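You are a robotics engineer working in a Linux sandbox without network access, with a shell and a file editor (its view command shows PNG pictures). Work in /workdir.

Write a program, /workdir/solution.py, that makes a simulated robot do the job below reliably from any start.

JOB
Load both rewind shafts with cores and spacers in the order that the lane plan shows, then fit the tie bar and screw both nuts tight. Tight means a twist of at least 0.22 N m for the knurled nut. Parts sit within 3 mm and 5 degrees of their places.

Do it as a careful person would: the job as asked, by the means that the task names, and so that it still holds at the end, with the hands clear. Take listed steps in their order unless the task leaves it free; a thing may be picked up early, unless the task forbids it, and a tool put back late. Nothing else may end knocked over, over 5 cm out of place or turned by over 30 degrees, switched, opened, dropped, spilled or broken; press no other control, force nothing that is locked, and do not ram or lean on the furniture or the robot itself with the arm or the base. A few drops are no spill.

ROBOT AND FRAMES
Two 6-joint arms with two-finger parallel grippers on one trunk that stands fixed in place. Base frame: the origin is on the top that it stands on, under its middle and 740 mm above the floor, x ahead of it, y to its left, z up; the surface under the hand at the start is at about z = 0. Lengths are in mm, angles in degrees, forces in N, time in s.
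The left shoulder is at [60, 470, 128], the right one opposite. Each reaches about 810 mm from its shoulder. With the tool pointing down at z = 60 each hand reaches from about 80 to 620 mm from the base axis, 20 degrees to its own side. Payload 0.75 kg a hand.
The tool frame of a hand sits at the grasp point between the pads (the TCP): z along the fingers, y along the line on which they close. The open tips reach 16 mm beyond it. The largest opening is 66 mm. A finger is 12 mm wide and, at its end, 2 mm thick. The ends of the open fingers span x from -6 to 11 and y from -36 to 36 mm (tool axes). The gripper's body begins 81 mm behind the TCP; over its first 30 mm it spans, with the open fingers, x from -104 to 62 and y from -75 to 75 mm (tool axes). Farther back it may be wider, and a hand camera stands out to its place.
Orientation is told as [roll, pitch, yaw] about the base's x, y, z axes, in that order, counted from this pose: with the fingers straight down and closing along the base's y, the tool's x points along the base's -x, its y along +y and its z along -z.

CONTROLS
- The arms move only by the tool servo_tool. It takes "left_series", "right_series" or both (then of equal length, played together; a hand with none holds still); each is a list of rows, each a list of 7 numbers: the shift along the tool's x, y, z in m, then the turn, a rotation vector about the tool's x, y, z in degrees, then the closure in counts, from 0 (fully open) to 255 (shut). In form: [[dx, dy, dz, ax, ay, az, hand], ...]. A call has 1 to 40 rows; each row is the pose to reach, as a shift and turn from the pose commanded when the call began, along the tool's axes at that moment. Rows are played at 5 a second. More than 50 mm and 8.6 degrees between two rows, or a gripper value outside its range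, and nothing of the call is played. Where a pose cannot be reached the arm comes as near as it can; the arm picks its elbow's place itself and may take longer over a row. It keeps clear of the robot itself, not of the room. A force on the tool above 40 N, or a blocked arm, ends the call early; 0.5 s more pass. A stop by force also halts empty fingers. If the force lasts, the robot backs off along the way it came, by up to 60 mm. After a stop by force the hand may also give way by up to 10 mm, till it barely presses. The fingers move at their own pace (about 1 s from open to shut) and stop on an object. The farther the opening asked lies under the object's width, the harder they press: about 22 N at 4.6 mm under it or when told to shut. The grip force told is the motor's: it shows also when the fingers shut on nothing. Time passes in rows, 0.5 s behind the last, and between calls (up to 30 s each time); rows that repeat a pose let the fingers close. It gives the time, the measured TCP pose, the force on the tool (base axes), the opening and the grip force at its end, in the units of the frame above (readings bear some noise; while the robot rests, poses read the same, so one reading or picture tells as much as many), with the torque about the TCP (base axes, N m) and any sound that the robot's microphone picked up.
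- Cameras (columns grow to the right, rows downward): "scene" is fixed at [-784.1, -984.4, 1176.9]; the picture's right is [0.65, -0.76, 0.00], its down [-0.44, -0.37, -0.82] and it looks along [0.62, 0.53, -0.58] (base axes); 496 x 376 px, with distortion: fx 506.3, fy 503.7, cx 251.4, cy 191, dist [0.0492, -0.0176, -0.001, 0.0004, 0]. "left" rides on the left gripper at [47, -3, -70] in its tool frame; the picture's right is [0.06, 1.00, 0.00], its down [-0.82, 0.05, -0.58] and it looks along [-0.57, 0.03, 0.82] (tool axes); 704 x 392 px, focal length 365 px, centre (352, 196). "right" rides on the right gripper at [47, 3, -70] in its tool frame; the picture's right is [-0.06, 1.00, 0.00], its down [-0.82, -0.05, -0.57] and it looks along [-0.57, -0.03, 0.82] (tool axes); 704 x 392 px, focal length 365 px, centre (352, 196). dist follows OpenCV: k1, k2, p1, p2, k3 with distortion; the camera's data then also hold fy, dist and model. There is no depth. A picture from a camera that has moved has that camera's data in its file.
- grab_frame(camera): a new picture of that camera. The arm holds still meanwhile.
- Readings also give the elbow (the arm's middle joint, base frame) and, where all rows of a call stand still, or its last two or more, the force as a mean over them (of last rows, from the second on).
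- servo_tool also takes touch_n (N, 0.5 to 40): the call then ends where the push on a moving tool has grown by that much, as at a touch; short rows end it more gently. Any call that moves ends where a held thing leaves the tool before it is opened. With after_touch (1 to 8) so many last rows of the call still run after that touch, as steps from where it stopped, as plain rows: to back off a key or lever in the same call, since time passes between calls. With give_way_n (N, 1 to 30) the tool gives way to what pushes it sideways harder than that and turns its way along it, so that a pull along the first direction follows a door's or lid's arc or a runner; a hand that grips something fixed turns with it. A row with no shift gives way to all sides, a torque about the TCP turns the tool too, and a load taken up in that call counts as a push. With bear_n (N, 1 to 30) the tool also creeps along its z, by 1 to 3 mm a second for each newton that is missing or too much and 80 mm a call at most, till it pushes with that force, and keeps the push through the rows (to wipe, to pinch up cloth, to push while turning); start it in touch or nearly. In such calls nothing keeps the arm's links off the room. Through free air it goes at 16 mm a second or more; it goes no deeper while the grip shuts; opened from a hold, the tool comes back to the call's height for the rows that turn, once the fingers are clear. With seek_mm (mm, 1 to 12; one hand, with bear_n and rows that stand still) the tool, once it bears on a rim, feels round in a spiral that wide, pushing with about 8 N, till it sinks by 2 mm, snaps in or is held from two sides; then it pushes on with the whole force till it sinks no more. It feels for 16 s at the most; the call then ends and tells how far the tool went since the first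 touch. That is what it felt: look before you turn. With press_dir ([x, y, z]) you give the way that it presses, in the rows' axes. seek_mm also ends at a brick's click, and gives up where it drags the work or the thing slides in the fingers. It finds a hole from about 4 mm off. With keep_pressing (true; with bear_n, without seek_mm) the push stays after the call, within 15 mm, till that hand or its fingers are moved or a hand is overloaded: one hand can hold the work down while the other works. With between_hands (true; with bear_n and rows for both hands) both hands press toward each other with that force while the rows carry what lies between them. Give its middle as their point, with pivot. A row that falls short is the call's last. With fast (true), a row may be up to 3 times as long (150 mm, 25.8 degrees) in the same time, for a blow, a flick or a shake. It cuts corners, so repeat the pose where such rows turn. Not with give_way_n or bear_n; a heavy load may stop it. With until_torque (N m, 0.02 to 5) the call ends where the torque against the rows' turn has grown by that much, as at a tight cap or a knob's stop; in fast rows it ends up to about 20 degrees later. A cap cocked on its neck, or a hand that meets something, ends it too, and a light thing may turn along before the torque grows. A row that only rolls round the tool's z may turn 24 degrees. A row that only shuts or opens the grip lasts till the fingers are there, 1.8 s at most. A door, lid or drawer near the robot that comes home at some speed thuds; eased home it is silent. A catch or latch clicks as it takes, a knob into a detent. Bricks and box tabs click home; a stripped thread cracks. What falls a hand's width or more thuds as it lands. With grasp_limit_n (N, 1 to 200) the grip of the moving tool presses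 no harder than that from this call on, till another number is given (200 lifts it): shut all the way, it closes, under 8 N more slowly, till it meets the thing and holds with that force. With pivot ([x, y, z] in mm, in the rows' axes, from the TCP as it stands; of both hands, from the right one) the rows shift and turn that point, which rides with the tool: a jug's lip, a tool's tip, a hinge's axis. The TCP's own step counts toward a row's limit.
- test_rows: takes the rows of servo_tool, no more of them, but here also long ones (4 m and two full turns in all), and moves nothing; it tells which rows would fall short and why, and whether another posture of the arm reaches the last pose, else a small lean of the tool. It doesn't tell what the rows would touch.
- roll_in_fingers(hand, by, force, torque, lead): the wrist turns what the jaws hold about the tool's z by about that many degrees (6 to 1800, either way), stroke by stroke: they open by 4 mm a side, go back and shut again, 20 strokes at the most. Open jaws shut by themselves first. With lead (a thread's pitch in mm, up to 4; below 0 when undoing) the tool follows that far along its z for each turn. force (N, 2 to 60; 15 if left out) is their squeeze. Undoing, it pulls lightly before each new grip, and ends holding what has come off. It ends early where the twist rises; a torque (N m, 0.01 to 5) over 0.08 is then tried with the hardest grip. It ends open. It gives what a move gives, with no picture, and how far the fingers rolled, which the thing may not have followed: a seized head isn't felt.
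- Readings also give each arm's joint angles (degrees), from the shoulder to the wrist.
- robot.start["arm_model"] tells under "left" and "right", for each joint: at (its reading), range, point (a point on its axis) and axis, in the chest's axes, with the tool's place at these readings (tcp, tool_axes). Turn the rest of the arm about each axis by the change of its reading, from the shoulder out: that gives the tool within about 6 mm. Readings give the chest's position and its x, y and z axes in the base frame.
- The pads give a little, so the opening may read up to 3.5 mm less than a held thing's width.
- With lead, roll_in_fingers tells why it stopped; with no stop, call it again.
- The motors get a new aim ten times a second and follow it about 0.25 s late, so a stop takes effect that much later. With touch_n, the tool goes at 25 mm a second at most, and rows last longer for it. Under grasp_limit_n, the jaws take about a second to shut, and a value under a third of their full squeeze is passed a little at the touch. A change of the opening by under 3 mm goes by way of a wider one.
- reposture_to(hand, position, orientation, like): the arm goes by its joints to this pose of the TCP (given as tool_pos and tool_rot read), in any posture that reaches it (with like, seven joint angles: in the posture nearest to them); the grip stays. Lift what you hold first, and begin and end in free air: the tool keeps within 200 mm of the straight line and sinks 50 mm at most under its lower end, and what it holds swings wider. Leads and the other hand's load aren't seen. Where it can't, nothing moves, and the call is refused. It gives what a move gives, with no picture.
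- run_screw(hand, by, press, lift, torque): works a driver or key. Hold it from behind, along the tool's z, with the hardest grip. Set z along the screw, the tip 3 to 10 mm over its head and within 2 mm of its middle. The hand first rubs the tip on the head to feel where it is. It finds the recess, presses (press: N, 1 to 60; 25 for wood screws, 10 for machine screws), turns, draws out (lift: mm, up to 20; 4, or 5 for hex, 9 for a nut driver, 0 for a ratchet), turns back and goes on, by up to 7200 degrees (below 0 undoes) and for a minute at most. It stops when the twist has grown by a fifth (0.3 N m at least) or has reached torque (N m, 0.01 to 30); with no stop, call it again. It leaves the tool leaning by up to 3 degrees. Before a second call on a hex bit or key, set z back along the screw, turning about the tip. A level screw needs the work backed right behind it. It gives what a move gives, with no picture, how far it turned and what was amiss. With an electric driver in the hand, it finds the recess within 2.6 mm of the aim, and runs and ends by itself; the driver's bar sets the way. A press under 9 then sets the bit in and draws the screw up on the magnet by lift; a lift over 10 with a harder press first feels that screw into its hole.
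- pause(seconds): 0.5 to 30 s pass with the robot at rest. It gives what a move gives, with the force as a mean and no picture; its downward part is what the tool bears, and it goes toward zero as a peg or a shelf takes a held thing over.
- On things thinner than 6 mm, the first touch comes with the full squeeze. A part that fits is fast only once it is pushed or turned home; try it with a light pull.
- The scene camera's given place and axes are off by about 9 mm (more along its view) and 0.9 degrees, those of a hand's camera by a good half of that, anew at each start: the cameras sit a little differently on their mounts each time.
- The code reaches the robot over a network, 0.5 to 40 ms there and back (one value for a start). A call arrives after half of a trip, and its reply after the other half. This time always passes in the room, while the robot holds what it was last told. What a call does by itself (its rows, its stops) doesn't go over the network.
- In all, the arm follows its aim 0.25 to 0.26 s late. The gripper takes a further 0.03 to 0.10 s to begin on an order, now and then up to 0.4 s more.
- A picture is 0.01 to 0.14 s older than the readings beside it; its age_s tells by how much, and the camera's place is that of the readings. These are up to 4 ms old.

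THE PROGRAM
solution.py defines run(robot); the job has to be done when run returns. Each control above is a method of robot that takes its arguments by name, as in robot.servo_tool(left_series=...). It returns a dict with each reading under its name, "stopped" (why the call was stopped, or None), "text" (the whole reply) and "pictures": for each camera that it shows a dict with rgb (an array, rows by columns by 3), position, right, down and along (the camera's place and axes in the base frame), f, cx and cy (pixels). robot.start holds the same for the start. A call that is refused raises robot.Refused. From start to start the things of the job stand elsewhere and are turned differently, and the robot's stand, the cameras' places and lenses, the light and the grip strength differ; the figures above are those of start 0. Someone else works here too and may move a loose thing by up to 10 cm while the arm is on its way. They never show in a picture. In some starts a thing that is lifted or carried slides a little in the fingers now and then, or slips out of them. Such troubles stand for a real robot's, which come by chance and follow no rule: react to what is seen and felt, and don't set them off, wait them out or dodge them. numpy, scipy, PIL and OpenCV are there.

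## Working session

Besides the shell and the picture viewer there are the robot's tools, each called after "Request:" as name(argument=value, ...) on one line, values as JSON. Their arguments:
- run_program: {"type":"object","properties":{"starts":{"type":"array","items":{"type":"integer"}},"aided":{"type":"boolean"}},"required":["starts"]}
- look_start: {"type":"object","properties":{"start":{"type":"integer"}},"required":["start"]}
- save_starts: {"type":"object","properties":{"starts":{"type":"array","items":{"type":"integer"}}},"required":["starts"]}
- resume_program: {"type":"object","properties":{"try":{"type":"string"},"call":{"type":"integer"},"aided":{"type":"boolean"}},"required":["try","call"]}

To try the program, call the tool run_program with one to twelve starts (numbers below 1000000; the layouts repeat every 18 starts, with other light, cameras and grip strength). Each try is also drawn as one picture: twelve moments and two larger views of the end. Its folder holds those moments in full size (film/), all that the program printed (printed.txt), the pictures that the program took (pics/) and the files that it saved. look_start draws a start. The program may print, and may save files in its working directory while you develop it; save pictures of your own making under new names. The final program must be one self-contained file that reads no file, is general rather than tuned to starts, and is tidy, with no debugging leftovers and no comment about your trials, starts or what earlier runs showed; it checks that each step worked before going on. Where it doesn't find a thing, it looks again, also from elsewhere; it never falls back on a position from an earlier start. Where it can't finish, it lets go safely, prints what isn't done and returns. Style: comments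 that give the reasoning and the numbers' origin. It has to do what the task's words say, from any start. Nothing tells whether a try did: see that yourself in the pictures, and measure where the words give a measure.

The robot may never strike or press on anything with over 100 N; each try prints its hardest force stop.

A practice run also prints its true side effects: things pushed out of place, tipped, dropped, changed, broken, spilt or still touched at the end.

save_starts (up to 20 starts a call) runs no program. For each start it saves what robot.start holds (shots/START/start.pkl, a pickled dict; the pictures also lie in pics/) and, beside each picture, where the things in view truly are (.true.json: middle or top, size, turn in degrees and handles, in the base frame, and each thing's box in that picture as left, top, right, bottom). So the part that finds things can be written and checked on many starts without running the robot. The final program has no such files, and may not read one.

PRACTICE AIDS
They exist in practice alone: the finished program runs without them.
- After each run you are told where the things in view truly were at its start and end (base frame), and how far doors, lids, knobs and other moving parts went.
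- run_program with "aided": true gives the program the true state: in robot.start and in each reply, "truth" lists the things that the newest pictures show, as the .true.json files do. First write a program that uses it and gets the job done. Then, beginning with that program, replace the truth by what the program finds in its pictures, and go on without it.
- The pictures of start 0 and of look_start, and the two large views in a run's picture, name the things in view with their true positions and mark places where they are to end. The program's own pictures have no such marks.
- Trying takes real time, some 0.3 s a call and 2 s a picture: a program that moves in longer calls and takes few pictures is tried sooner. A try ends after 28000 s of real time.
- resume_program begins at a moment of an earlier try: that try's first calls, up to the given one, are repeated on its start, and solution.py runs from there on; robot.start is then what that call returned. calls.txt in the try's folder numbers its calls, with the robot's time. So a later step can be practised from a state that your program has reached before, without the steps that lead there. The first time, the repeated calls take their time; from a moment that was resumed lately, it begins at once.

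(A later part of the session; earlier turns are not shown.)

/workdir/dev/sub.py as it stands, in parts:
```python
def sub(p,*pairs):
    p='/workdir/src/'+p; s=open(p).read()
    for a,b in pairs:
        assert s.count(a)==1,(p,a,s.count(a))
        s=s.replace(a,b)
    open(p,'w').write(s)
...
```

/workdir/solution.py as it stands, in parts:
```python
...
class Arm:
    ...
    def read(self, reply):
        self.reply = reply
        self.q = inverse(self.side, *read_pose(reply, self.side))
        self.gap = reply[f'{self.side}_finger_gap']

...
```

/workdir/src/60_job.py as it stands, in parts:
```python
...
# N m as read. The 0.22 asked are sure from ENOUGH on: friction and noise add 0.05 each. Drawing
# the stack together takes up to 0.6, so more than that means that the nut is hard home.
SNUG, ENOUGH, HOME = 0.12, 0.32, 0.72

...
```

```bash
cd /workdir && cat src/10_head.py; grep -n "TIGHT" runs/042_start64/out.txt runs/042_start70/out.txt runs/042_start71/out.txt 2>/dev/null | cut -c1-900; ls runs/042_start64
```

```text
"""Load two rewind shafts by the lane plan, fit the tie bar and tighten both nuts.

The arms' readings are off by degrees, so the program first surveys the table with both hand
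cameras and fits each arm's errors to the round parts that it sees. All later moves go through
that fit. Every part is looked at again just before it is gripped, measured in the fingers
before it is fitted, and checked once it has been let go.

Lengths are in mm and angles in degrees, in the base frame unless said otherwise.
"""
import itertools
from collections import Counter, namedtuple
from contextlib import suppress
from functools import cache, partial

import cv2
import numpy as np
from numpy.linalg import norm
from scipy.ndimage import gaussian_filter1d
from scipy.optimize import least_squares
from scipy.spatial.transform import Rotation

# ---------------------------------------------------------------------------------------------
# The things of the job, as measured in the hand cameras' pictures
# ---------------------------------------------------------------------------------------------

# A round thing's outline: a tube with these radii and this height, whose foot lies at `foot`.
Round = namedtuple('Round', 'name colour outer inner height foot')
CORES = {h: Round(f'core {h} mm', 'brown', 23.5, 19.6, h, 0) for h in (15, 22, 30)}
SPACERS = {colour: Round(f'spacer {h} mm', colour, 26.0, 19.6, h, 0)
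           for colour, h in (('yellow', 15), ('blue', 22), ('red', 30))}
NUT = Round('nut', 'black', 18.0, 0, 12, 5)            # the knurled head, on a 5 mm hub
COLLARS = {'A': Round('collar A', 'green', 34.0, 0, 6, 14),
           'B': Round('collar B', 'black', 34.0, 0, 6, 14)}
HOLE = Round('tie bar', 'hole', 6.0, 0, 0, 12)         # the bar is found by its two holes
ROUNDS = [*CORES.values(), *SPACERS.values(), NUT, HOLE, *COLLARS.values()]

SHAFT_PITCH = 116.0                # between the shafts, and between the bar's holes
CHAMFER = 1.2                      # at both ends of a ring's bore
SEAT_Z, SHAFT_TOP_Z, STUD_TOP_Z = 20.0, 124.0, 147.5
PLATE_HALF, PLATE_Z = (115.0, 55.0), 14.0
BAR_HALF = np.array([84.0, 17.0, 6.0])
THREAD_LEAD = 1.5                  # M10
THREAD_START_Z, NUT_SEAT_Z = 144.5, 136.0  # a nut's foot when set on its stud, and on the bar
BOARD_LEAN = 27.0                  # the lane plan and the leaflet lean back from the upright
HEADER_WIDTH, HEADER_Z = 148.0, 29.0       # the field under the lane plan's first column
COLUMN_PITCH, PLAN_SCALE = 165.0, 1.65     # a ring is drawn 1.65 times as high as it is

X, Y, Z = np.eye(3)
ALL_ROUND = range(-180, 180, 5)


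class Trouble(Exception):
    """A step did not work."""


class Slipped(Trouble):
    """The part is no longer between the fingers."""


runs/042_start64/out.txt:293:[407 759s] TIGHT 33.0 114.0 -1.7 -146:0.21 -149:0.25 -151:0.28 -155:0.28 -157:0.30 -160:0.27 -163:0.35 -166:0.32 -169:0.34 -171:0.37 -174:0.34 -177:0.40 180:0.39 177:0.41 177:0.32 177:0.28 176:0.19 176:0.23 176:0.37 174:0.43 171:0.43 168:0.48 166:0.50 163:0.51 160:0.59 158:0.65 156:0.68 154:0.71 152:0.63 152:0.59 152:0.59 151:0.50 151:0.29 151:0.34 151:0.44 151:0.54 150:0.60 150:0.68 150:0.75
runs/042_start64/out.txt:296:[429 779s] TIGHT 32.8 54.9 -1.7 149:0.59 149:0.54 149:0.43 149:0.38 149:0.30 149:0.17 149:0.25 149:0.37 149:0.60 148:0.67 148:0.65 148:0.61 148:0.56 147:0.33 147:0.34 147:0.38 147:0.45 147:0.47 147:0.58
runs/042_start64/out.txt:299:[433 785s] TIGHT 33.3 0.69 0.0 147:0.68
runs/042_start64/out.txt:365:[547 980s] TIGHT 33.2 113.84 -0.7 -79:0.16 -82:0.20 -84:0.19 -87:0.22 -90:0.20 -92:0.14 -94:0.13 -95:0.21 -97:0.22 -100:0.27 -102:0.25 -106:0.23 -108:0.19 -111:0.20 -114:0.28 -116:0.31 -119:0.26 -122:0.23 -125:0.34 -128:0.22 -131:0.26 -134:0.28 -137:0.27 -139:0.31 -141:0.34 -145:0.28 -148:0.30 -150:0.40 -153:0.40 -155:0.47 -156:0.47 -159:0.39 -162:0.44 -165:0.51 -166:0.65 -169:0.51 -172:0.61 -174:0.71 -176:0.75
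runs/042_start64/out.txt:371:[567 1009s] TIGHT 32.6 35.83 -1.9 146:0.47 143:0.55 140:0.67 140:0.61 140:0.59 141:0.34 141:0.40 140:0.41 140:0.48 140:0.58 140:0.64 141:0.13
runs/042_start64/out.txt:379:[587 1029s] TIGHT 32.9 36.11 -2.1 141:0.41 140:0.54 140:0.66 140:0.63 140:0.55 141:0.27 141:0.38 140:0.45 140:0.52 140:0.63 140:0.55 141:0.15
runs/042_start64/out.txt:383:[594 1038s] TIGHT 32.7 6.24 0.5 141:0.50 140:0.71 140:0.77
runs/042_start70/out.txt:330:[447 846s] TIGHT 28.2 99.75 -1.4 -180:0.22 178:0.18 175:0.22 172:0.30 169:0.28 166:0.32 163:0.36 160:0.29 157:0.26 157:0.25 154:0.28 154:0.08 154:0.21 153:0.16 152:0.23 150:0.27 148:0.30 146:0.44 143:0.34 140:0.42 138:0.37 135:0.44 134:0.55 131:0.48 129:0.55 126:0.62 126:0.52 126:0.52 126:0.29 126:0.68 125:0.37 125:0.45 125:0.51 125:0.46
runs/042_start70/out.txt:334:[464 864s] TIGHT 32.6 35.27 -0.7 125:0.25 125:0.09 125:0.22 125:0.32 125:0.39 125:0.53 124:0.65 123:0.55 123:0.58 123:0.56 121:0.66 118:0.75 116:0.89
runs/042_start70/out.txt:397:[588 1087s] TIGHT 33.2 132.54 -0.4 -166:0.19 -169:0.22 -172:0.25 -175:0.23 -178:0.22 179:0.23 176:0.16 174:0.26 171:0.28 168:0.31 164:0.27 162:0.32 159:0.34 156:0.35 153:0.37 150:0.33 147:0.41 144:0.42 141:0.41 139:0.45 136:0.45 133:0.50 130:0.49 129:0.49 129:0.43 129:0.36 128:0.31 128:0.22 128:0.22 128:0.32 127:0.53 125:0.56 123:0.57 120:0.56 118:0.59 115:0.63 113:0.68 111:0.69 110:0.61 110:0.54 109:0.59 109:0.51 109:0.65 107:0.74 105:0.78
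runs/042_start70/out.txt:405:[610 1114s] TIGHT 32.7 37.99 -1.4 116:0.48 116:0.42 116:0.33 116:0.11 116:0.19 116:0.33 116:0.36 116:0.49 116:0.64 116:0.57 116:0.44 116:0.66 116:0.35
runs/042_start70/out.txt:410:[632 1136s] TIGHT 32.8 50.12 -1.4 116:0.45 116:0.29 116:0.27 116:0.22 116:0.16 116:0.10 116:0.38 116:0.67 116:0.72 116:0.66 116:0.60 116:0.61 116:0.30 116:0.36 116:0.39 116:0.46 116:0.48
runs/042_start70/out.txt:416:[650 1156s] TIGHT 32.8 32.34 -0.6 116:0.50 116:0.45 116:0.45 116:0.33 116:0.50 116:0.54 116:0.61 116:0.38 116:0.33 116:0.54 116:0.71 116:0.92
runs/042_start71/out.txt:260:[375 737s] TIGHT 32.6 98.76 0.5 -9:0.19 -12:0.20 -15:0.20 -18:0.22 -20:0.19 -23:0.20 -26:0.17 -29:0.17 -32:0.16 -35:0.27 -38:0.18 -41:0.28 -43:0.30 -46:0.31 -49:0.33 -52:0.33 -55:0.36 -58:0.32 -60:0.37 -63:0.41 -66:0.38 -69:0.40 -72:0.42 -74:0.51 -77:0.49 -79:0.58 -82:0.55 -84:0.63 -87:0.70 -89:0.68 -92:0.67 -94:0.69 -96:0.75 -97:0.75
runs/042_start71/out.txt:312:[475 915s] TIGHT 32.9 113.89 -0.5 56:0.15 53:0.24 50:0.21 47:0.22 44:0.23 41:0.24 38:0.26 35:0.26 32:0.25 29:0.24 26:0.27 23:0.32 20:0.28 17:0.34 14:0.38 11:0.37 9:0.36 6:0.42 3:0.40 0:0.41 -3:0.45 -6:0.49 -9:0.50 -12:0.51 -14:0.52 -17:0.55 -18:0.51 -18:0.47 -18:0.42 -18:0.37 -18:0.26 -18:0.40 -19:0.62 -21:0.62 -24:0.64 -26:0.68 -29:0.69 -31:0.70 -33:0.77
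runs/042_start71/out.txt:318:[487 938s] TIGHT 32.8 12.9 0.5 -97:0.40 -98:0.55 -101:0.56 -101:0.74 -101:0.76
calls.txt
film
film.png
log.pkl
out.txt
pics
printed.txt
solution.py
state0.pkl
state1.pkl
state10.pkl
state11.pkl
state12.pkl
state13.pkl
state2.pkl
state3.pkl
state4.pkl
state5.pkl
state6.pkl
state7.pkl
state8.pkl
state9.pkl
```

```bash
cd /workdir && cp -r src dev/src_028 && python3 - <<'E'
exec(open('dev/sub.py').read())
sub('60_job.py',
("""# the stack together takes up to 0.6, so more than that means that the nut is hard home.
SNUG, ENOUGH, HOME = 0.12, 0.32, 0.72""",
"""# the stack together takes up to 0.75, so clearly more than that means that the nut is hard home.
SNUG, ENOUGH, HOME = 0.12, 0.32, 0.85"""))
E
dev/build.sh final; grep -n "dbg\|DEV\|truth\|pickle\|trace\|open(" solution.py; python3 dev/lint.py; grep -n "out of reach" runs/042_start71/out.txt | cut -c1-400; sed -n 308,320p runs/042_start71/out.txt | cut -c1-300
```

```text
1486 solution.py
unknown attrs {'SPREAD'}
unknown names set()
unused ['__init__', 'run', '_']
long []
313:[476 917s] STOPPED ["right hand out of reach, approached as far as the arm can: row 1 (row 1: the arm can't take that pose from this posture; short by 0.0 mm and 3.0 degrees)"]
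[433 880s]   settle 1 [ 0.22 -0.13 -0.45  0.62 -0.32  1.31] [ 0.09  0.19 -0.15 -0.11  0.09 -0.06] 57.0
[434 882s]   settle 2 [ 0.14 -1.09  0.25  0.41 -0.35  0.51] [ 0.08  0.18 -0.14 -0.12  0.1  -0.13] 57.0
[435 883s]   settle 3 [-0.77  0.38  0.46  0.7  -0.4   0.11] [ 0.1   0.17 -0.15 -0.12  0.1  -0.13] 57.0
[436 886s] gripped 34.6 32.7 [ 0.54  0.03 12.57]
[475 915s] TIGHT 32.9 113.89 -0.5 56:0.15 53:0.24 50:0.21 47:0.22 44:0.23 41:0.24 38:0.26 35:0.26 32:0.25 29:0.24 26:0.27 23:0.32 20:0.28 17:0.34 14:0.38 11:0.37 9:0.36 6:0.42 3:0.40 0:0.41 -3:0.45 -6:0.49 -9:0.50 -12:0.51 -14:0.52 -17:0.55 -18:0.51 -18:0.47 -18:0.42 -18:0.37 -18:0.26 -18:0.40 -19:0
[476 917s] STOPPED ["right hand out of reach, approached as far as the arm can: row 1 (row 1: the arm can't take that pose from this posture; short by 0.0 mm and 3.0 degrees)"]
[476 917s] STEP last check of nut A
[480 929s]   settle 0 [ 1.3  -4.26 12.83  0.31  0.28  0.  ] [-0.19  0.43 -0.42  0.22  0.36  0.04] 73.0
[481 931s]   settle 1 [-0.27 -0.47  1.38 -0.06  0.05 -0.21] [-0.18  0.43 -0.5   0.25  0.44 -0.02] 77.0
[482 934s] gripped 33.8 33.1 [-0.08 -0.17 12.95]
[487 938s] TIGHT 32.8 12.9 0.5 -97:0.40 -98:0.55 -101:0.56 -101:0.74 -101:0.76
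[490 946s] real 1124.39 cpu 99.54
```

```bash
cd /workdir && cat src/20_kin.py src/30_see.py src/40_world.py
```

```text
# ---------------------------------------------------------------------------------------------
# Geometry and kinematics
# ---------------------------------------------------------------------------------------------

# Link sizes from robot.start["arm_model"]. The left arm is the right one's mirror image.
SIDES = ('left', 'right')
MIRROR = {'left': -1, 'right': 1}
SHOULDER = {'left': np.array([60.0, 470.0, 128.0]), 'right': np.array([60.0, -470.0, 128.0])}
UPPER_ARM = np.array([59.55, 0.0, 300.0])
FOREARM, WRIST_TO_TCP = 300.0, 199.7
JOINT_LOW = np.array([-170, -95, 26, -170, 10, -168])      # some degrees inside the true ranges,
JOINT_HIGH = np.array([170, 66, 168, 170, 122, 168])       # and short of a stretched elbow
FINGERS_DOWN = np.diag([-1.0, 1.0, -1.0])


def turn(axis, degrees):
    """Matrix of a turn about a unit axis; an array of angles gives an array of matrices."""
    angle = np.radians(degrees)[..., None, None]
    cross = np.array([[0, -axis[2], axis[1]], [axis[2], 0, -axis[0]], [-axis[1], axis[0], 0]])
    return np.eye(3) + np.sin(angle) * cross + (1 - np.cos(angle)) * (cross @ cross)


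def from_rotvec(degrees):
    return cv2.Rodrigues(np.radians(np.array(degrees, float)))[0]


def to_rotvec(matrix):
    return Rotation.from_matrix(matrix).as_rotvec(degrees=True)


def unit(vector):
    return vector / norm(vector, axis=-1, keepdims=True)


def bearing(vector):
    return np.degrees(np.arctan2(vector[1], vector[0]))


def wrapped(degrees, period=360):
    return (degrees + period / 2) % period - period / 2


def at_height(place, z):
    return np.array([place[0], place[1], z], float)


def hand_axes(yaw, lean=0.0):
    """Tool axes with the camera looking toward `yaw` and the fingers leaning that way."""
    return turn(Z, yaw) @ turn(Y, -lean) @ FINGERS_DOWN


def link_frames(side, q):
    """Places of the elbow and the wrist, and the axes after each joint, for angles (..., 6)."""
    m = MIRROR[side]
    frames = [np.eye(3)]
    for i, axis in enumerate((m * Z, Y, Y, m * Z, Y, m * Z)):
        frames.append(frames[-1] @ turn(axis, q[..., i]))
    elbow = SHOULDER[side] + frames[2] @ UPPER_ARM
    return elbow, elbow + FOREARM * frames[3][..., 2], frames[1:]


def forward(side, q):
    """The TCP's place and axes as the robot reads them."""
    _, wrist, frames = link_frames(side, q)
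    return wrist + WRIST_TO_TCP * frames[5][..., 2], frames[5]


def inverse(side, place, axes):
    """Joint angles for a pose as read, elbow up. Out of reach, the arm comes out stretched."""
    m = MIRROR[side]
    wrist = place - WRIST_TO_TCP * axes[:, 2] - SHOULDER[side]
    span, upper = norm(wrist), norm(UPPER_ARM)
    crank = np.degrees(np.arctan2(UPPER_ARM[0], UPPER_ARM[2]))
    bend, lift = np.degrees(np.arccos(np.clip(
        [(span ** 2 - upper ** 2 - FOREARM ** 2) / (2 * upper * FOREARM),
         (span ** 2 + upper ** 2 - FOREARM ** 2) / (2 * upper * span)], -1, 1)))
    waist = bearing(wrist)
    shoulder = np.degrees(np.arctan2(norm(wrist[:2]), wrist[2])) - lift - crank
    elbow = bend + crank
    rest = (turn(Z, waist) @ turn(Y, shoulder + elbow)).T @ axes
    return np.array([m * waist, shoulder, elbow, m * bearing(rest[:, 2]),
                     np.degrees(np.arccos(np.clip(rest[2, 2], -1, 1))),
                     m * bearing([-rest[2, 0], rest[2, 1]])])


def reachable(q, beyond=0):
    return bool(np.all((q >= JOINT_LOW - beyond) & (q <= JOINT_HIGH + beyond)))


class ArmErrors:
    """How an arm and its camera truly stand against their readings; `World.adjust` fits it."""

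    # Expected size of each value: the joints' zeros (the wrist's give the 2 to 6 degrees that
    # the task tells of), their sag per 100 mm of the hand's lever, the stand's shift and tilt,
    # and the camera's shift and turn on its mount.
    SPREAD = np.array([0.6, 0.4, 0.6, 2.5, 2.5, 2.5, 0.03, 0.08, 0.2, 0.2,
                       5, 3, 1, 0.3, 0.3, 3.5, 3.5, 5.5, 0.4, 0.4, 0.4])

    def __init__(self, side, camera_place, camera_axes, values=None):
        self.side, self.given_mount = side, (camera_place, camera_axes)
        self.values = np.zeros(len(self.SPREAD)) if values is None else values
        self.zeros, self.sag, self.shift, tilt, moved, turned = np.split(
            self.values, [6, 10, 13, 15, 18])
        self.tilt = from_rotvec([*tilt, 0])
        self.mount = camera_place + moved, from_rotvec(turned) @ camera_axes   # tool frame

    def changed(self, step):
        return ArmErrors(self.side, *self.given_mount, self.values + step)

    def joint_errors(self, q):
        elbow, wrist, frames = link_frames(self.side, q)
        hand = wrist + 85 * frames[5][..., 2]               # about the hand's centre of mass
        joints = ((SHOULDER[self.side], frames[1][..., 1], 400), (elbow, frames[2][..., 1], 280),
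                  (wrist, frames[3][..., 2], 0), (wrist, frames[4][..., 1], 0))
        errors = np.zeros(np.shape(q)) + self.zeros
        for i, (point, axis, usual) in enumerate(joints):
            arm = hand - point
            lever = arm[..., 0] * axis[..., 1] - arm[..., 1] * axis[..., 0]
            errors[..., i + 1] += self.sag[i] * (lever - usual) / 100
        return errors

    def tool(self, q):
        """The TCP's true place and axes at these joint readings."""
        place, axes = forward(self.side, q + self.joint_errors(q))
        foot = SHOULDER[self.side]
        return foot + self.shift + (place - foot) @ self.tilt.T, self.tilt @ axes

    def camera(self, q):
        place, axes = self.tool(q)
        return place + axes @ self.mount[0], axes @ self.mount[1]

    def joints(self, place, axes):
        """The joint readings at which the TCP truly has this pose."""
        foot = SHOULDER[self.side]
        q = inverse(self.side, foot + (place - foot - self.shift) @ self.tilt, self.tilt.T @ axes)
        return q - self.joint_errors(q - self.zeros)


# ---------------------------------------------------------------------------------------------
# Reading a picture
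# ---------------------------------------------------------------------------------------------

DARK = 0.42            # the black fingers stay under this share of the table's brightness
EDGE_NOISE = 0.35      # pixels
RANGE_NOISE = 0.05     # rounded edges make a ring look small from the side, and so too far away
FARTHEST_X = 620.0     # beyond this, the table lies behind the boards
# A held part's usual play in x, y, z, pitch and yaw: it mostly slides down and tips.
PLAY = np.array([1, 0.5, 4, 8, 1])

# A round thing's centre in the camera's frame, the matrix that turns a miss of that centre into
# standard deviations, and how much of the outline speaks for it.
Fit = namedtuple('Fit', 'centre weight support')
Sighting = namedtuple('Sighting', 'side q fits')
# Edge points with their outward normals, their blobs' numbers, and whether grey lies beyond them.
Edges = namedtuple('Edges', 'points normals blob on_grey')
# A held part's centre in the tool's frame, the hand's lean at which the part is level, and by
# how much the part is then turned against the hand.
Grip = namedtuple('Grip', 'centre lean skew', defaults=(0,))


def sample(image, pixels):
    pixels = np.asarray(pixels, np.float32)
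    return cv2.remap(image, pixels, None, cv2.INTER_LINEAR, borderMode=cv2.BORDER_REPLICATE)


def colour_masks(image):
    hue, sat, value = cv2.split(cv2.cvtColor(image, cv2.COLOR_RGB2HSV))
    tinted = sat * value > 0.07
    return {'brown': tinted & (hue > 18) & (hue < 42) & (sat > 0.2) & (sat < 0.7),
            'yellow': tinted & (hue > 42) & (hue < 65) & (sat > 0.28),
            'red': tinted & ((hue < 12) | (hue > 340)) & (sat > 0.28),
            'blue': tinted & (hue > 205) & (hue < 235) & (sat > 0.28),
            'green': tinted & (hue > 115) & (hue < 165) & (sat > 0.35),
            'black': (value < 0.5) & (sat * value < 0.09),
            'hole': (value < 0.38) & (sat * value < 0.09)}


def outline(image, mask):
    """A mask's edge points, to a fraction of a pixel.

    Edges against the fingers or the picture's border are not a thing's own and are left out. So
    are those of its shadow, where grey fades into a lighter grey.
    """
    mask = mask.astype(np.uint8)
    labels = cv2.connectedComponents(mask)[1]
    rows = [[0, 0, 1, 0, 0]]                      # a point on the border, so that there is one
    for contour in cv2.findContours(mask, cv2.RETR_LIST, cv2.CHAIN_APPROX_NONE)[0]:
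        if len(contour) >= 16:
            x, y = contour[:, 0].T
            points = gaussian_filter1d(contour[:, 0].astype(float), 1.5, axis=0, mode='wrap')
            along = np.roll(points, -1, axis=0) - np.roll(points, 1, axis=0) + 1e-9
            rows.append(np.c_[points, unit(along[:, ::-1] * [-1, 1]), labels[y, x]])
    points, normals, blob = np.hsplit(np.vstack(rows).astype(float), [2, 4])
    steps = np.arange(-2, 3.01, 0.5)
    colours = sample(image, points[:, None] + steps[:, None] * normals[:, None])
    light = colours ** 2                          # the lens blurs light, not grey levels
    jump = light[:, 0] - light[:, -1] + 1e-6
    share = np.einsum('ijk,ik->ij', light - light[:, -1:], jump) / (jump ** 2).sum(1)[:, None]
    points += normals * (steps[0] + 0.5 * (share.clip(0, 1).sum(1) - 0.5))[:, None]
    inside, outside = colours[:, 0], colours[:, -1]
    shadow = (np.ptp(inside, axis=1) < 0.09) & (inside.max(1) > 0.55 * outside.max(1))
    own = ((outside.max(1) > DARK) & (np.abs(inside - outside).max(1) > 0.15) & ~shadow
           & (points > 2).all(1) & (points < np.array(mask.shape[::-1]) - 3).all(1))
    return Edges(points[own], normals[own], blob[own, 0], np.ptp(outside[own], axis=1) < 0.15)


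def tube_misses(rays, centre, kind):
    """By what angle (radians) rays from the origin pass outside a tube that stands along z."""
    slope = rays[:, :2] / rays[:, 2:]
    middle = slope * centre[2] - centre[:2]
    drift = (middle * slope).sum(1)
    half = kind.height / 2
    nearest = np.clip(-drift / ((slope ** 2).sum(1) + 1e-12), -half, half)
    misses = []
    for radius, z in ((kind.outer, nearest), (kind.inner, (half - CHAMFER) * np.sign(drift))):
        point = middle + slope * z[:, None]
        reach = norm(point, axis=1)
        slant = np.hypot(1, (point * slope).sum(1) / reach)
        misses.append((reach - radius) / slant * np.abs(rays[:, 2] / (centre[2] + z)))
    outside, inside = misses[0], -misses[1]
    return np.maximum(outside, inside) if kind.inner else outside


def coverage(rays, centre):
    """The share of all directions round a centre in which there are rays."""
    middle = rays[:, :2] / rays[:, 2:] * centre[2] - centre[:2]
    return len(set(bearing(middle.T) // 15)) / 24


def rim_of(kind):
    """Points on the edges of a part's top face, from its centre, and their outward normals."""
    if kind is not HOLE:
        ways = turn(Z, np.r_[-60:61:2, 104:257:2]) @ X         # the fingers hide the rest
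        return ways * kind.outer + kind.height / 2 * Z, ways
    length, width, top = BAR_HALF
    rim = [((x, side * width, top), side * Y) for x in range(-30, 83, 4) for side in (-1, 1)]
    rim += [((length, y, top), X) for y in np.linspace(-15, 15, 24)]
    rim += [((SHAFT_PITCH / 2, 0, top) + HOLE.outer * way, -way)
            for way in turn(Z, range(0, 360, 15)) @ X]
    return np.array(rim).transpose(1, 0, 2)


class Shot:
    """A hand camera's picture, scaled so that the table is white, and the arm's joint angles."""

    def __init__(self, side, q, picture):
        self.side, self.q, self.focal = side, q, picture['f']
        self.middle = np.array([picture['cx'], picture['cy']]) - 0.5
        image = picture['rgb'].astype(np.float32)
        some = image[::4, ::4].reshape(-1, 3)
        value = some.max(1)
        pale = (np.ptp(some, axis=1) < 0.22 * value) & (value > 0.6 * np.percentile(value, 95))
        self.image = image / np.median(some[pale] if pale.any() else some, axis=0)
        self.masks = colour_masks(cv2.GaussianBlur(self.image, (0, 0), 0.7))

    def rays(self, pixels):
        return np.c_[(pixels - self.middle) / self.focal, np.ones(len(pixels))]

    def pixels(self, points):
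        """Where points of the camera's frame show."""
        return points[..., :2] / np.maximum(points[..., 2:], 1) * self.focal + self.middle

    def inside(self, pixels):
        return ((pixels > 2) & (pixels + 3 < self.image.shape[1::-1])).all(-1)

    def sightings(self, place, axes, fingers, slack):
        """The round things that stand upright on the table, seen from this camera pose.

        A thing's size tells its distance, which must agree with the table's to within the share
        `slack`. That sorts out the drawings on the boards.
        """
        found = []
        for colour, mask in self.masks.items():
            kinds = [kind for kind in ROUNDS if kind.colour == colour]
            edges = outline(self.image, mask & ~fingers)
            for blob in np.unique(edges.blob):
                points = edges.points[(edges.blob == blob) & edges.on_grey]
                fits = {kind: self.fit_upright(points, kind, place, axes, slack) for kind in kinds}
                fits = {kind: fit for kind, fit in fits.items() if fit}
                if fits:
                    found.append(Sighting(self.side, self.q, fits))
        return found

    def fit_upright(self, points, kind, place, axes, slack):
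        """Fit an upright round thing to edge points. None if they are not its outline."""
        rays = self.rays(points) @ axes.T
        enough = 16 if kind is HOLE else 32
        if len(rays) < enough or rays[:, 2].max() > -0.25:
            return None
        drop = kind.foot + kind.height / 2 - place[2]
        middle, sides, _ = cv2.minAreaRect((rays[:, :2] / rays[:, 2:] * drop).astype(np.float32))
        if (not 1.3 - slack < min(sides) / kind.outer < 2.5 + 2 * slack
                or max(sides) > 3 * min(sides) or place[0] + middle[0] > FARTHEST_X):
            return None
        hull = cv2.convexHull(points.astype(np.float32))
        on_hull = np.array([cv2.pointPolygonTest(hull, point, True) < 1.5 for point in points])
        if on_hull.sum() < enough:
            return None

        def misses(values, used):
            # The fourth value is a margin by which the whole outline seems to have grown.
            return np.r_[self.focal * tube_misses(rays[used], values[:3], kind) - values[3],
                         values[3] * np.sqrt(used.sum() / 12)]

        values, used = np.array([*middle, drop, 0]), on_hull
        for _ in range(2):
            fit = least_squares(misses, values, args=(used,), loss='soft_l1', f_scale=0.5,
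                                x_scale='jac', ftol=1e-3, max_nfev=20)
            values = fit.x
            every = misses(values, np.ones(len(rays), bool))[:-1]
            used = np.abs(every) < 1.2
            if used.sum() < enough:
                return None
        centre = values[:3]
        if (abs(centre[2] / drop - 1) > slack or coverage(rays[used], centre) < 0.55
< truncated lines 316-357 >
...2)
            slopes = ((drawn(values + np.diag(PLAY) / 100) - pixels) * across).sum(-1) * 100 * trust
            values = values + PLAY * np.linalg.solve(slopes @ slopes.T + 2 * np.eye(5),
                                                     slopes @ (misses * trust) - 2 * values / PLAY)
        share = np.sum(trust > 0.6) / max(self.inside(pixels).sum(), len(rim) / 2)
        dbg('fit', kind.name, values, share)  # DEV
        return values if share > 0.62 else None

    def colours_at(self, points, place, axes):
        """For each colour, whether it shows at these points, seen from this camera pose."""
        pixels = self.pixels((points - place) @ axes)
        return {colour: self.inside(pixels) & (sample(mask.astype(np.float32), pixels) > 0.5)
                for colour, mask in self.masks.items()}


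def fingertip_corners(grey):
    """The two corners at the end of each open finger, where its edges' lines cross."""
    dark = cv2.morphologyEx((grey < DARK).astype(np.uint8), cv2.MORPH_OPEN, np.ones((3, 3)))
    points, normals = outline(np.dstack([grey] * 3), dark)[:2]
    corners = []
    for inward in (1, -1):
        aside = inward * (grey.shape[1] / 2 - points[:, 0])
        near = (aside > 60) & (aside < 250) & (points[:, 1] > 90) & (points[:, 1] < 280)
        tip = points[near][np.argmin(0.6 * aside[near] + points[near, 1])]
        near &= norm(points - tip, axis=1) < 90
        facing = bearing([inward * normals[:, 0], normals[:, 1]])
        lines = []
        for low, high in ((-130, -90), (-35, 0), (10, 45)):     # far edge, end, near edge
            edge = points[near & (facing > low) & (facing < high)].astype(np.float32)
            if len(edge) < 5:
                return None
            dx, dy, x, y = cv2.fitLine(edge, cv2.DIST_HUBER, 0.3, 0.01, 0.01).ravel()
            lines.append([dy, -dx, dx * y - dy * x])
        crossings = np.cross(lines[:2], lines[1:])
        corners.extend(crossings[:, :2] / crossings[:, 2:])
    return np.array(corners)


# ---------------------------------------------------------------------------------------------
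# What is known of the table
# ---------------------------------------------------------------------------------------------

# The corners of the open fingertips in the tool's frame, in the order of `fingertip_corners`.
FINGERTIPS = np.array([[x, y, 16.3] for y in (-33, 33) for x in (8.7, -1.7)])

# A loose part, the yaws at which a hand can grip it, and the round things that it is known by.
Part = namedtuple('Part', 'kind place yaws things')
# Something in the way: a box turned by `yaw`, grown sideways by `radius`, from the table to `top`.
Block = namedtuple('Block', 'place radius top half yaw', defaults=((0, 0), 0))


def lengthwise(a, b):
    yaw = bearing(a.place - b.place)
    return yaw, yaw + 180


def distance(block, points):
    flat = np.abs((points[..., :2] - block.place) @ turn(Z, block.yaw)[:2, :2]) - block.half
    return np.maximum(norm(np.maximum(flat, 0), axis=-1) - block.radius, points[..., 2] - block.top)


class Thing:
    """A round thing at one place. Once it has been moved, it is a new Thing."""

    def __init__(self):
        self.place, self.kind, self.there = np.zeros(2), None, True
        self.sightings, self.support = [], Counter()

    def add(self, seen, place):
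        """The kind is the one whose outline has most support over all sightings."""
        self.sightings.append(seen)
        self.place = self.place + (place - self.place) / len(self.sightings)
        self.support.update({kind: fit.support for kind, fit in seen.fits.items()})
        self.kind = max(self.support, key=self.support.get)

    @property
    def centre(self):
        return at_height(self.place, self.kind.foot + self.kind.height / 2)


class World:
    """The things on the table and both arms' errors, fitted together to all sightings."""

    def __init__(self, start):
        self.errors, self.fingers, self.fingertips, self.things = {}, {}, {}, []
        self.collars, self.fitted = {}, []         # `fitted` holds blocks for the bar and the nuts
        for side in SIDES:
            place, axes = read_pose(start, side)
            picture = start['pictures'][side]
            view = np.column_stack([picture[name] for name in ('right', 'down', 'along')])
            self.errors[side] = ArmErrors(side, (picture['position'] - place) @ axes, axes.T @ view)

    def camera(self, shot):
        return self.errors[shot.side].camera(shot.q)

    def present(self, kind=None):
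        return [thing for thing in self.things if thing.there and kind in (None, thing.kind)]

    def calibrate(self, shots):
        """Find the things and the arms' errors from the survey's pictures."""
        for side in SIDES:
            own = [shot for shot in shots if shot.side == side]
            # What is dark in nearly all pictures is a finger.
            grey = np.percentile([shot.image.mean(2) for shot in own], 85, axis=0)
            self.fingers[side] = cv2.dilate((grey < 0.5).astype(np.uint8), np.ones((3, 3))) > 0
            corners = fingertip_corners(grey.astype(np.float32))
            if corners is not None:
                self.fingertips[side] = own[0].rays(corners)[:, :2]
        # At first the places are off by centimetres, and only the things' known heights are
        # used. Then sightings are joined, ever more strictly as the fit gets better.
        for slack, distances in ((0.3, (0, 35, 20)), (0.1, (12, 8))):
            seen = [one for shot in shots for one in self.sightings(shot, slack)]
            for within in distances:
                self.things = []
                for one in seen:
                    self.join(one, within)
                self.adjust()
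        self.things = [thing for thing in self.things if len(thing.sightings) > 1]
        pairs = self.pairs(*COLLARS.values())
        self.collars = dict(zip(COLLARS, pairs[0])) if pairs else {}

    def pairs(self, first, second):
        """Pairs of things as far apart as the shafts, the best seen first."""
        pairs = [(a, b) for a in self.present(first) for b in self.present(second)
                 if abs(norm(a.place - b.place) - SHAFT_PITCH) < 3]
        return sorted(pairs, key=lambda pair: -min(len(thing.sightings) for thing in pair))

    def parts(self, kind):
        """The loose parts of a kind. If no core seems of this height, those that nearly do."""
        if kind is HOLE:
            return [Part(kind, (a.place + b.place) / 2, lengthwise(a, b), (a, b))
                    for a, b in self.pairs(HOLE, HOLE)]
        things = self.present(kind) or [thing for thing in self.present()
                                        if thing.support[kind] > 0.5 * thing.support[thing.kind]]
        return [Part(kind, thing.place, ALL_ROUND, (thing,)) for thing in things]

    def take_in(self, shot):
        """Add what a picture taken with the hand open shows. Gives the things seen."""
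        seen = []
        for one in self.sightings(shot):
            kind, place = self.locate(one)
            if kind in COLLARS.values() or distance(self.plate(), at_height(place, 0)) > 12:
                seen.append(self.join(one, 3))
        # Where two things overlap, the less well seen one comes from a half hidden outline.
        false = {a for a, b in itertools.permutations(self.present(), 2)
                 if norm(a.place - b.place) < a.kind.outer + b.kind.outer - 5
                 and a.support[a.kind] < b.support[b.kind] and a not in self.collars.values()}
        self.things = [thing for thing in self.things if thing not in false]
        self.adjust()
        return [thing for thing in seen if thing not in false]

    def forget(self, things):
        """These are no longer there, but their sightings still tell of the arms' errors."""
        for thing in things:
            thing.there = thing in self.collars.values()

    def sightings(self, shot, slack=0.1):
        return shot.sightings(*self.camera(shot), self.fingers[shot.side], slack)

    def locate(self, seen):
        """What a sighting most likely shows, and where on the table."""
        kind = max(seen.fits, key=lambda kind: seen.fits[kind].support)
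        camera, axes = self.camera(seen)
        ray = axes @ seen.fits[kind].centre
        return kind, (camera + ray * (kind.foot + kind.height / 2 - camera[2]) / ray[2])[:2]

    def join(self, seen, within):
        """Add a sighting to the thing that it shows, or to a new one."""
        kind, place = self.locate(seen)
        near = [thing for thing in self.present()
                if norm(thing.place - place) < within and thing.kind.outer == kind.outer
                and thing.kind.colour == kind.colour]
        if not near:
            near = [Thing()]
            self.things += near
        near[0].add(seen, place)
        return near[0]

    def adjust(self):
        """Gauss-Newton on both arms' errors and all places, with little weight on outliers."""
        size = len(ArmErrors.SPREAD)
        kinds = [thing.kind for thing in self.things]
        centres = np.array([thing.centre for thing in self.things])
        prior = np.r_[np.tile(ArmErrors.SPREAD ** -2.0, 2), np.full(2 * len(centres), 1e-6)]
        for limit in (30, 10, 5, 3, 3, 3):
            normal, pull = np.diag(prior), np.zeros(len(prior))
            for number, side in enumerate(SIDES):
                own, errors = slice(number * size, (number + 1) * size), self.errors[side]
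                rows = [(i, seen.q, *seen.fits[kinds[i]][:2]) for i, thing in enumerate(self.things)
                        for seen in thing.sightings if seen.side == side and kinds[i] in seen.fits]
                if not rows:
                    raise Trouble(f'the {side} camera shows none of the parts')
                which, q, measured, weights = map(np.array, zip(*rows))

                def misses(errors, shift=0):
                    camera, axes = errors.camera(q)
                    expected = np.einsum('ni,nij->nj', centres[which] + shift - camera, axes)
                    return np.vstack([np.einsum('nij,nj->ni', weights, expected - measured),
                                      self.fingertip_misses(errors)])

                now = misses(errors)
                slopes = np.zeros((*now.shape, len(normal)))
                slopes[..., own] = np.stack([misses(errors.changed(step)) - now
                                             for step in np.eye(size) / 100], axis=-1) * 100
                for k, shift in enumerate((X, Y)):
                    slopes[range(len(which)), :, 2 * size + 2 * which + k] = (
                        misses(errors, shift) - now)[:len(which)]
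                trust = 1 / np.hypot(1, norm(now, axis=1, keepdims=True) / limit)
                slopes = (slopes * trust[..., None]).reshape(now.size, -1)
                normal += slopes.T @ slopes
                pull += slopes.T @ (now * trust).ravel()
                pull[own] += errors.values / ArmErrors.SPREAD ** 2
                self.last = getattr(self, 'last', {}); self.last[side] = (which, now)  # DEV
            step = -np.linalg.solve(normal, pull)
            self.normal = normal  # DEV
            for side, change in zip(SIDES, step[:2 * size].reshape(2, -1)):
                self.errors[side] = self.errors[side].changed(change)
            centres[:, :2] += step[2 * size:].reshape(-1, 2)
        for thing, centre in zip(self.things, centres):
            thing.place = centre[:2]

    def fingertip_misses(self, errors):
        """The fingertips tie the camera to the tool. They show to about 0.002 radians."""
        if errors.side not in self.fingertips:
            return np.zeros((0, 3))
        tips = (FINGERTIPS - errors.mount[0]) @ errors.mount[1]
        misses = tips[:, :2] / tips[:, 2:] - self.fingertips[errors.side]
        return np.c_[misses / 0.002, np.zeros(len(tips))]

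    def plate(self):
        a, b = self.collars.values()
        return Block((a.place + b.place) / 2, 0, PLATE_Z, PLATE_HALF, lengthwise(a, b)[0])

    def blocks(self, but=()):
        """All that a hand must keep off, but for these things."""
        mast = Block((0, 0), 50, 130), Block((-15, 0), 35, 600)
        blocks = [self.plate(), *self.fitted, *mast]
        for side in SIDES:
            blocks += [Block(SHOULDER[side][:2], 112, 20), Block(SHOULDER[side][:2], 85, 170)]
        for collar in self.collars.values():
            blocks += [Block(collar.place, 26, SHAFT_TOP_Z), Block(collar.place, 10, STUD_TOP_Z)]
        for bar in self.parts(HOLE):
            if bar.things[0] not in but:
                blocks.append(Block(bar.place, 0, HOLE.foot, BAR_HALF[:2], bar.yaws[0]))
        return blocks + [Block(thing.place, thing.kind.outer, thing.kind.foot + thing.kind.height)
                         for thing in self.present() if thing not in but]


def find_header(world, shots):
    """The middle of the lane plan's green "SHAFT A" field, and the yaw that faces the board."""
    best, found = 60, None
    for shot in shots:
        place, axes = world.camera(shot)
        edges = outline(shot.image, shot.masks['green'])
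        for blob in np.unique(edges.blob):
            rays = shot.rays(edges.points[edges.blob == blob]) @ axes.T
            flat = place[:2] + rays[:, :2] / rays[:, 2:] * (HEADER_Z - place[2])
            middle, sides, angle = cv2.minAreaRect(flat.astype(np.float32))
            miss = abs(max(sides) - HEADER_WIDTH - 10)       # the slanting view adds some length
            if miss < best and 25 < min(sides) < 70 and rays[:, 2].max() < 0:
                yaw = wrapped(angle + 90 * (sides[0] > sides[1]), 180)
                best, found = miss, (at_height(middle, HEADER_Z), yaw)
    return found


def read_lanes(shot, camera, header, yaw):
    """The rings of each shaft from the bottom up. None unless both columns fill their shafts."""
    _, left, up = (turn(Z, yaw) @ turn(Y, BOARD_LEAN)).T
    rise, aside = np.mgrid[5:215, -60:61:2]
    names = ['brown', *SPACERS]
    lanes = {}
    for name, column in (('A', 0), ('B', -COLUMN_PITCH)):
        shown = shot.colours_at(header + rise[..., None] * up + (column + aside[..., None]) * left,
                                *camera)
        shares = np.array([shown[colour].mean(1) for colour in names])
        rows = np.flatnonzero(shares.max(0) > 0.15)
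        lanes[name] = []
        for colour, field in itertools.groupby(rows, key=lambda row: shares[:, row].argmax()):
            height = (np.ptp(list(field)) + 1) / PLAN_SCALE
            if height > 8:
                lanes[name].append(SPACERS.get(names[colour])
                                   or CORES[min(CORES, key=lambda h: abs(h - height))])
                dbg(name, names[colour], height)  # DEV
        if abs(sum(ring.height for ring in lanes[name]) - (SHAFT_TOP_Z - SEAT_Z)) > 2:
            return None
    return lanes
```

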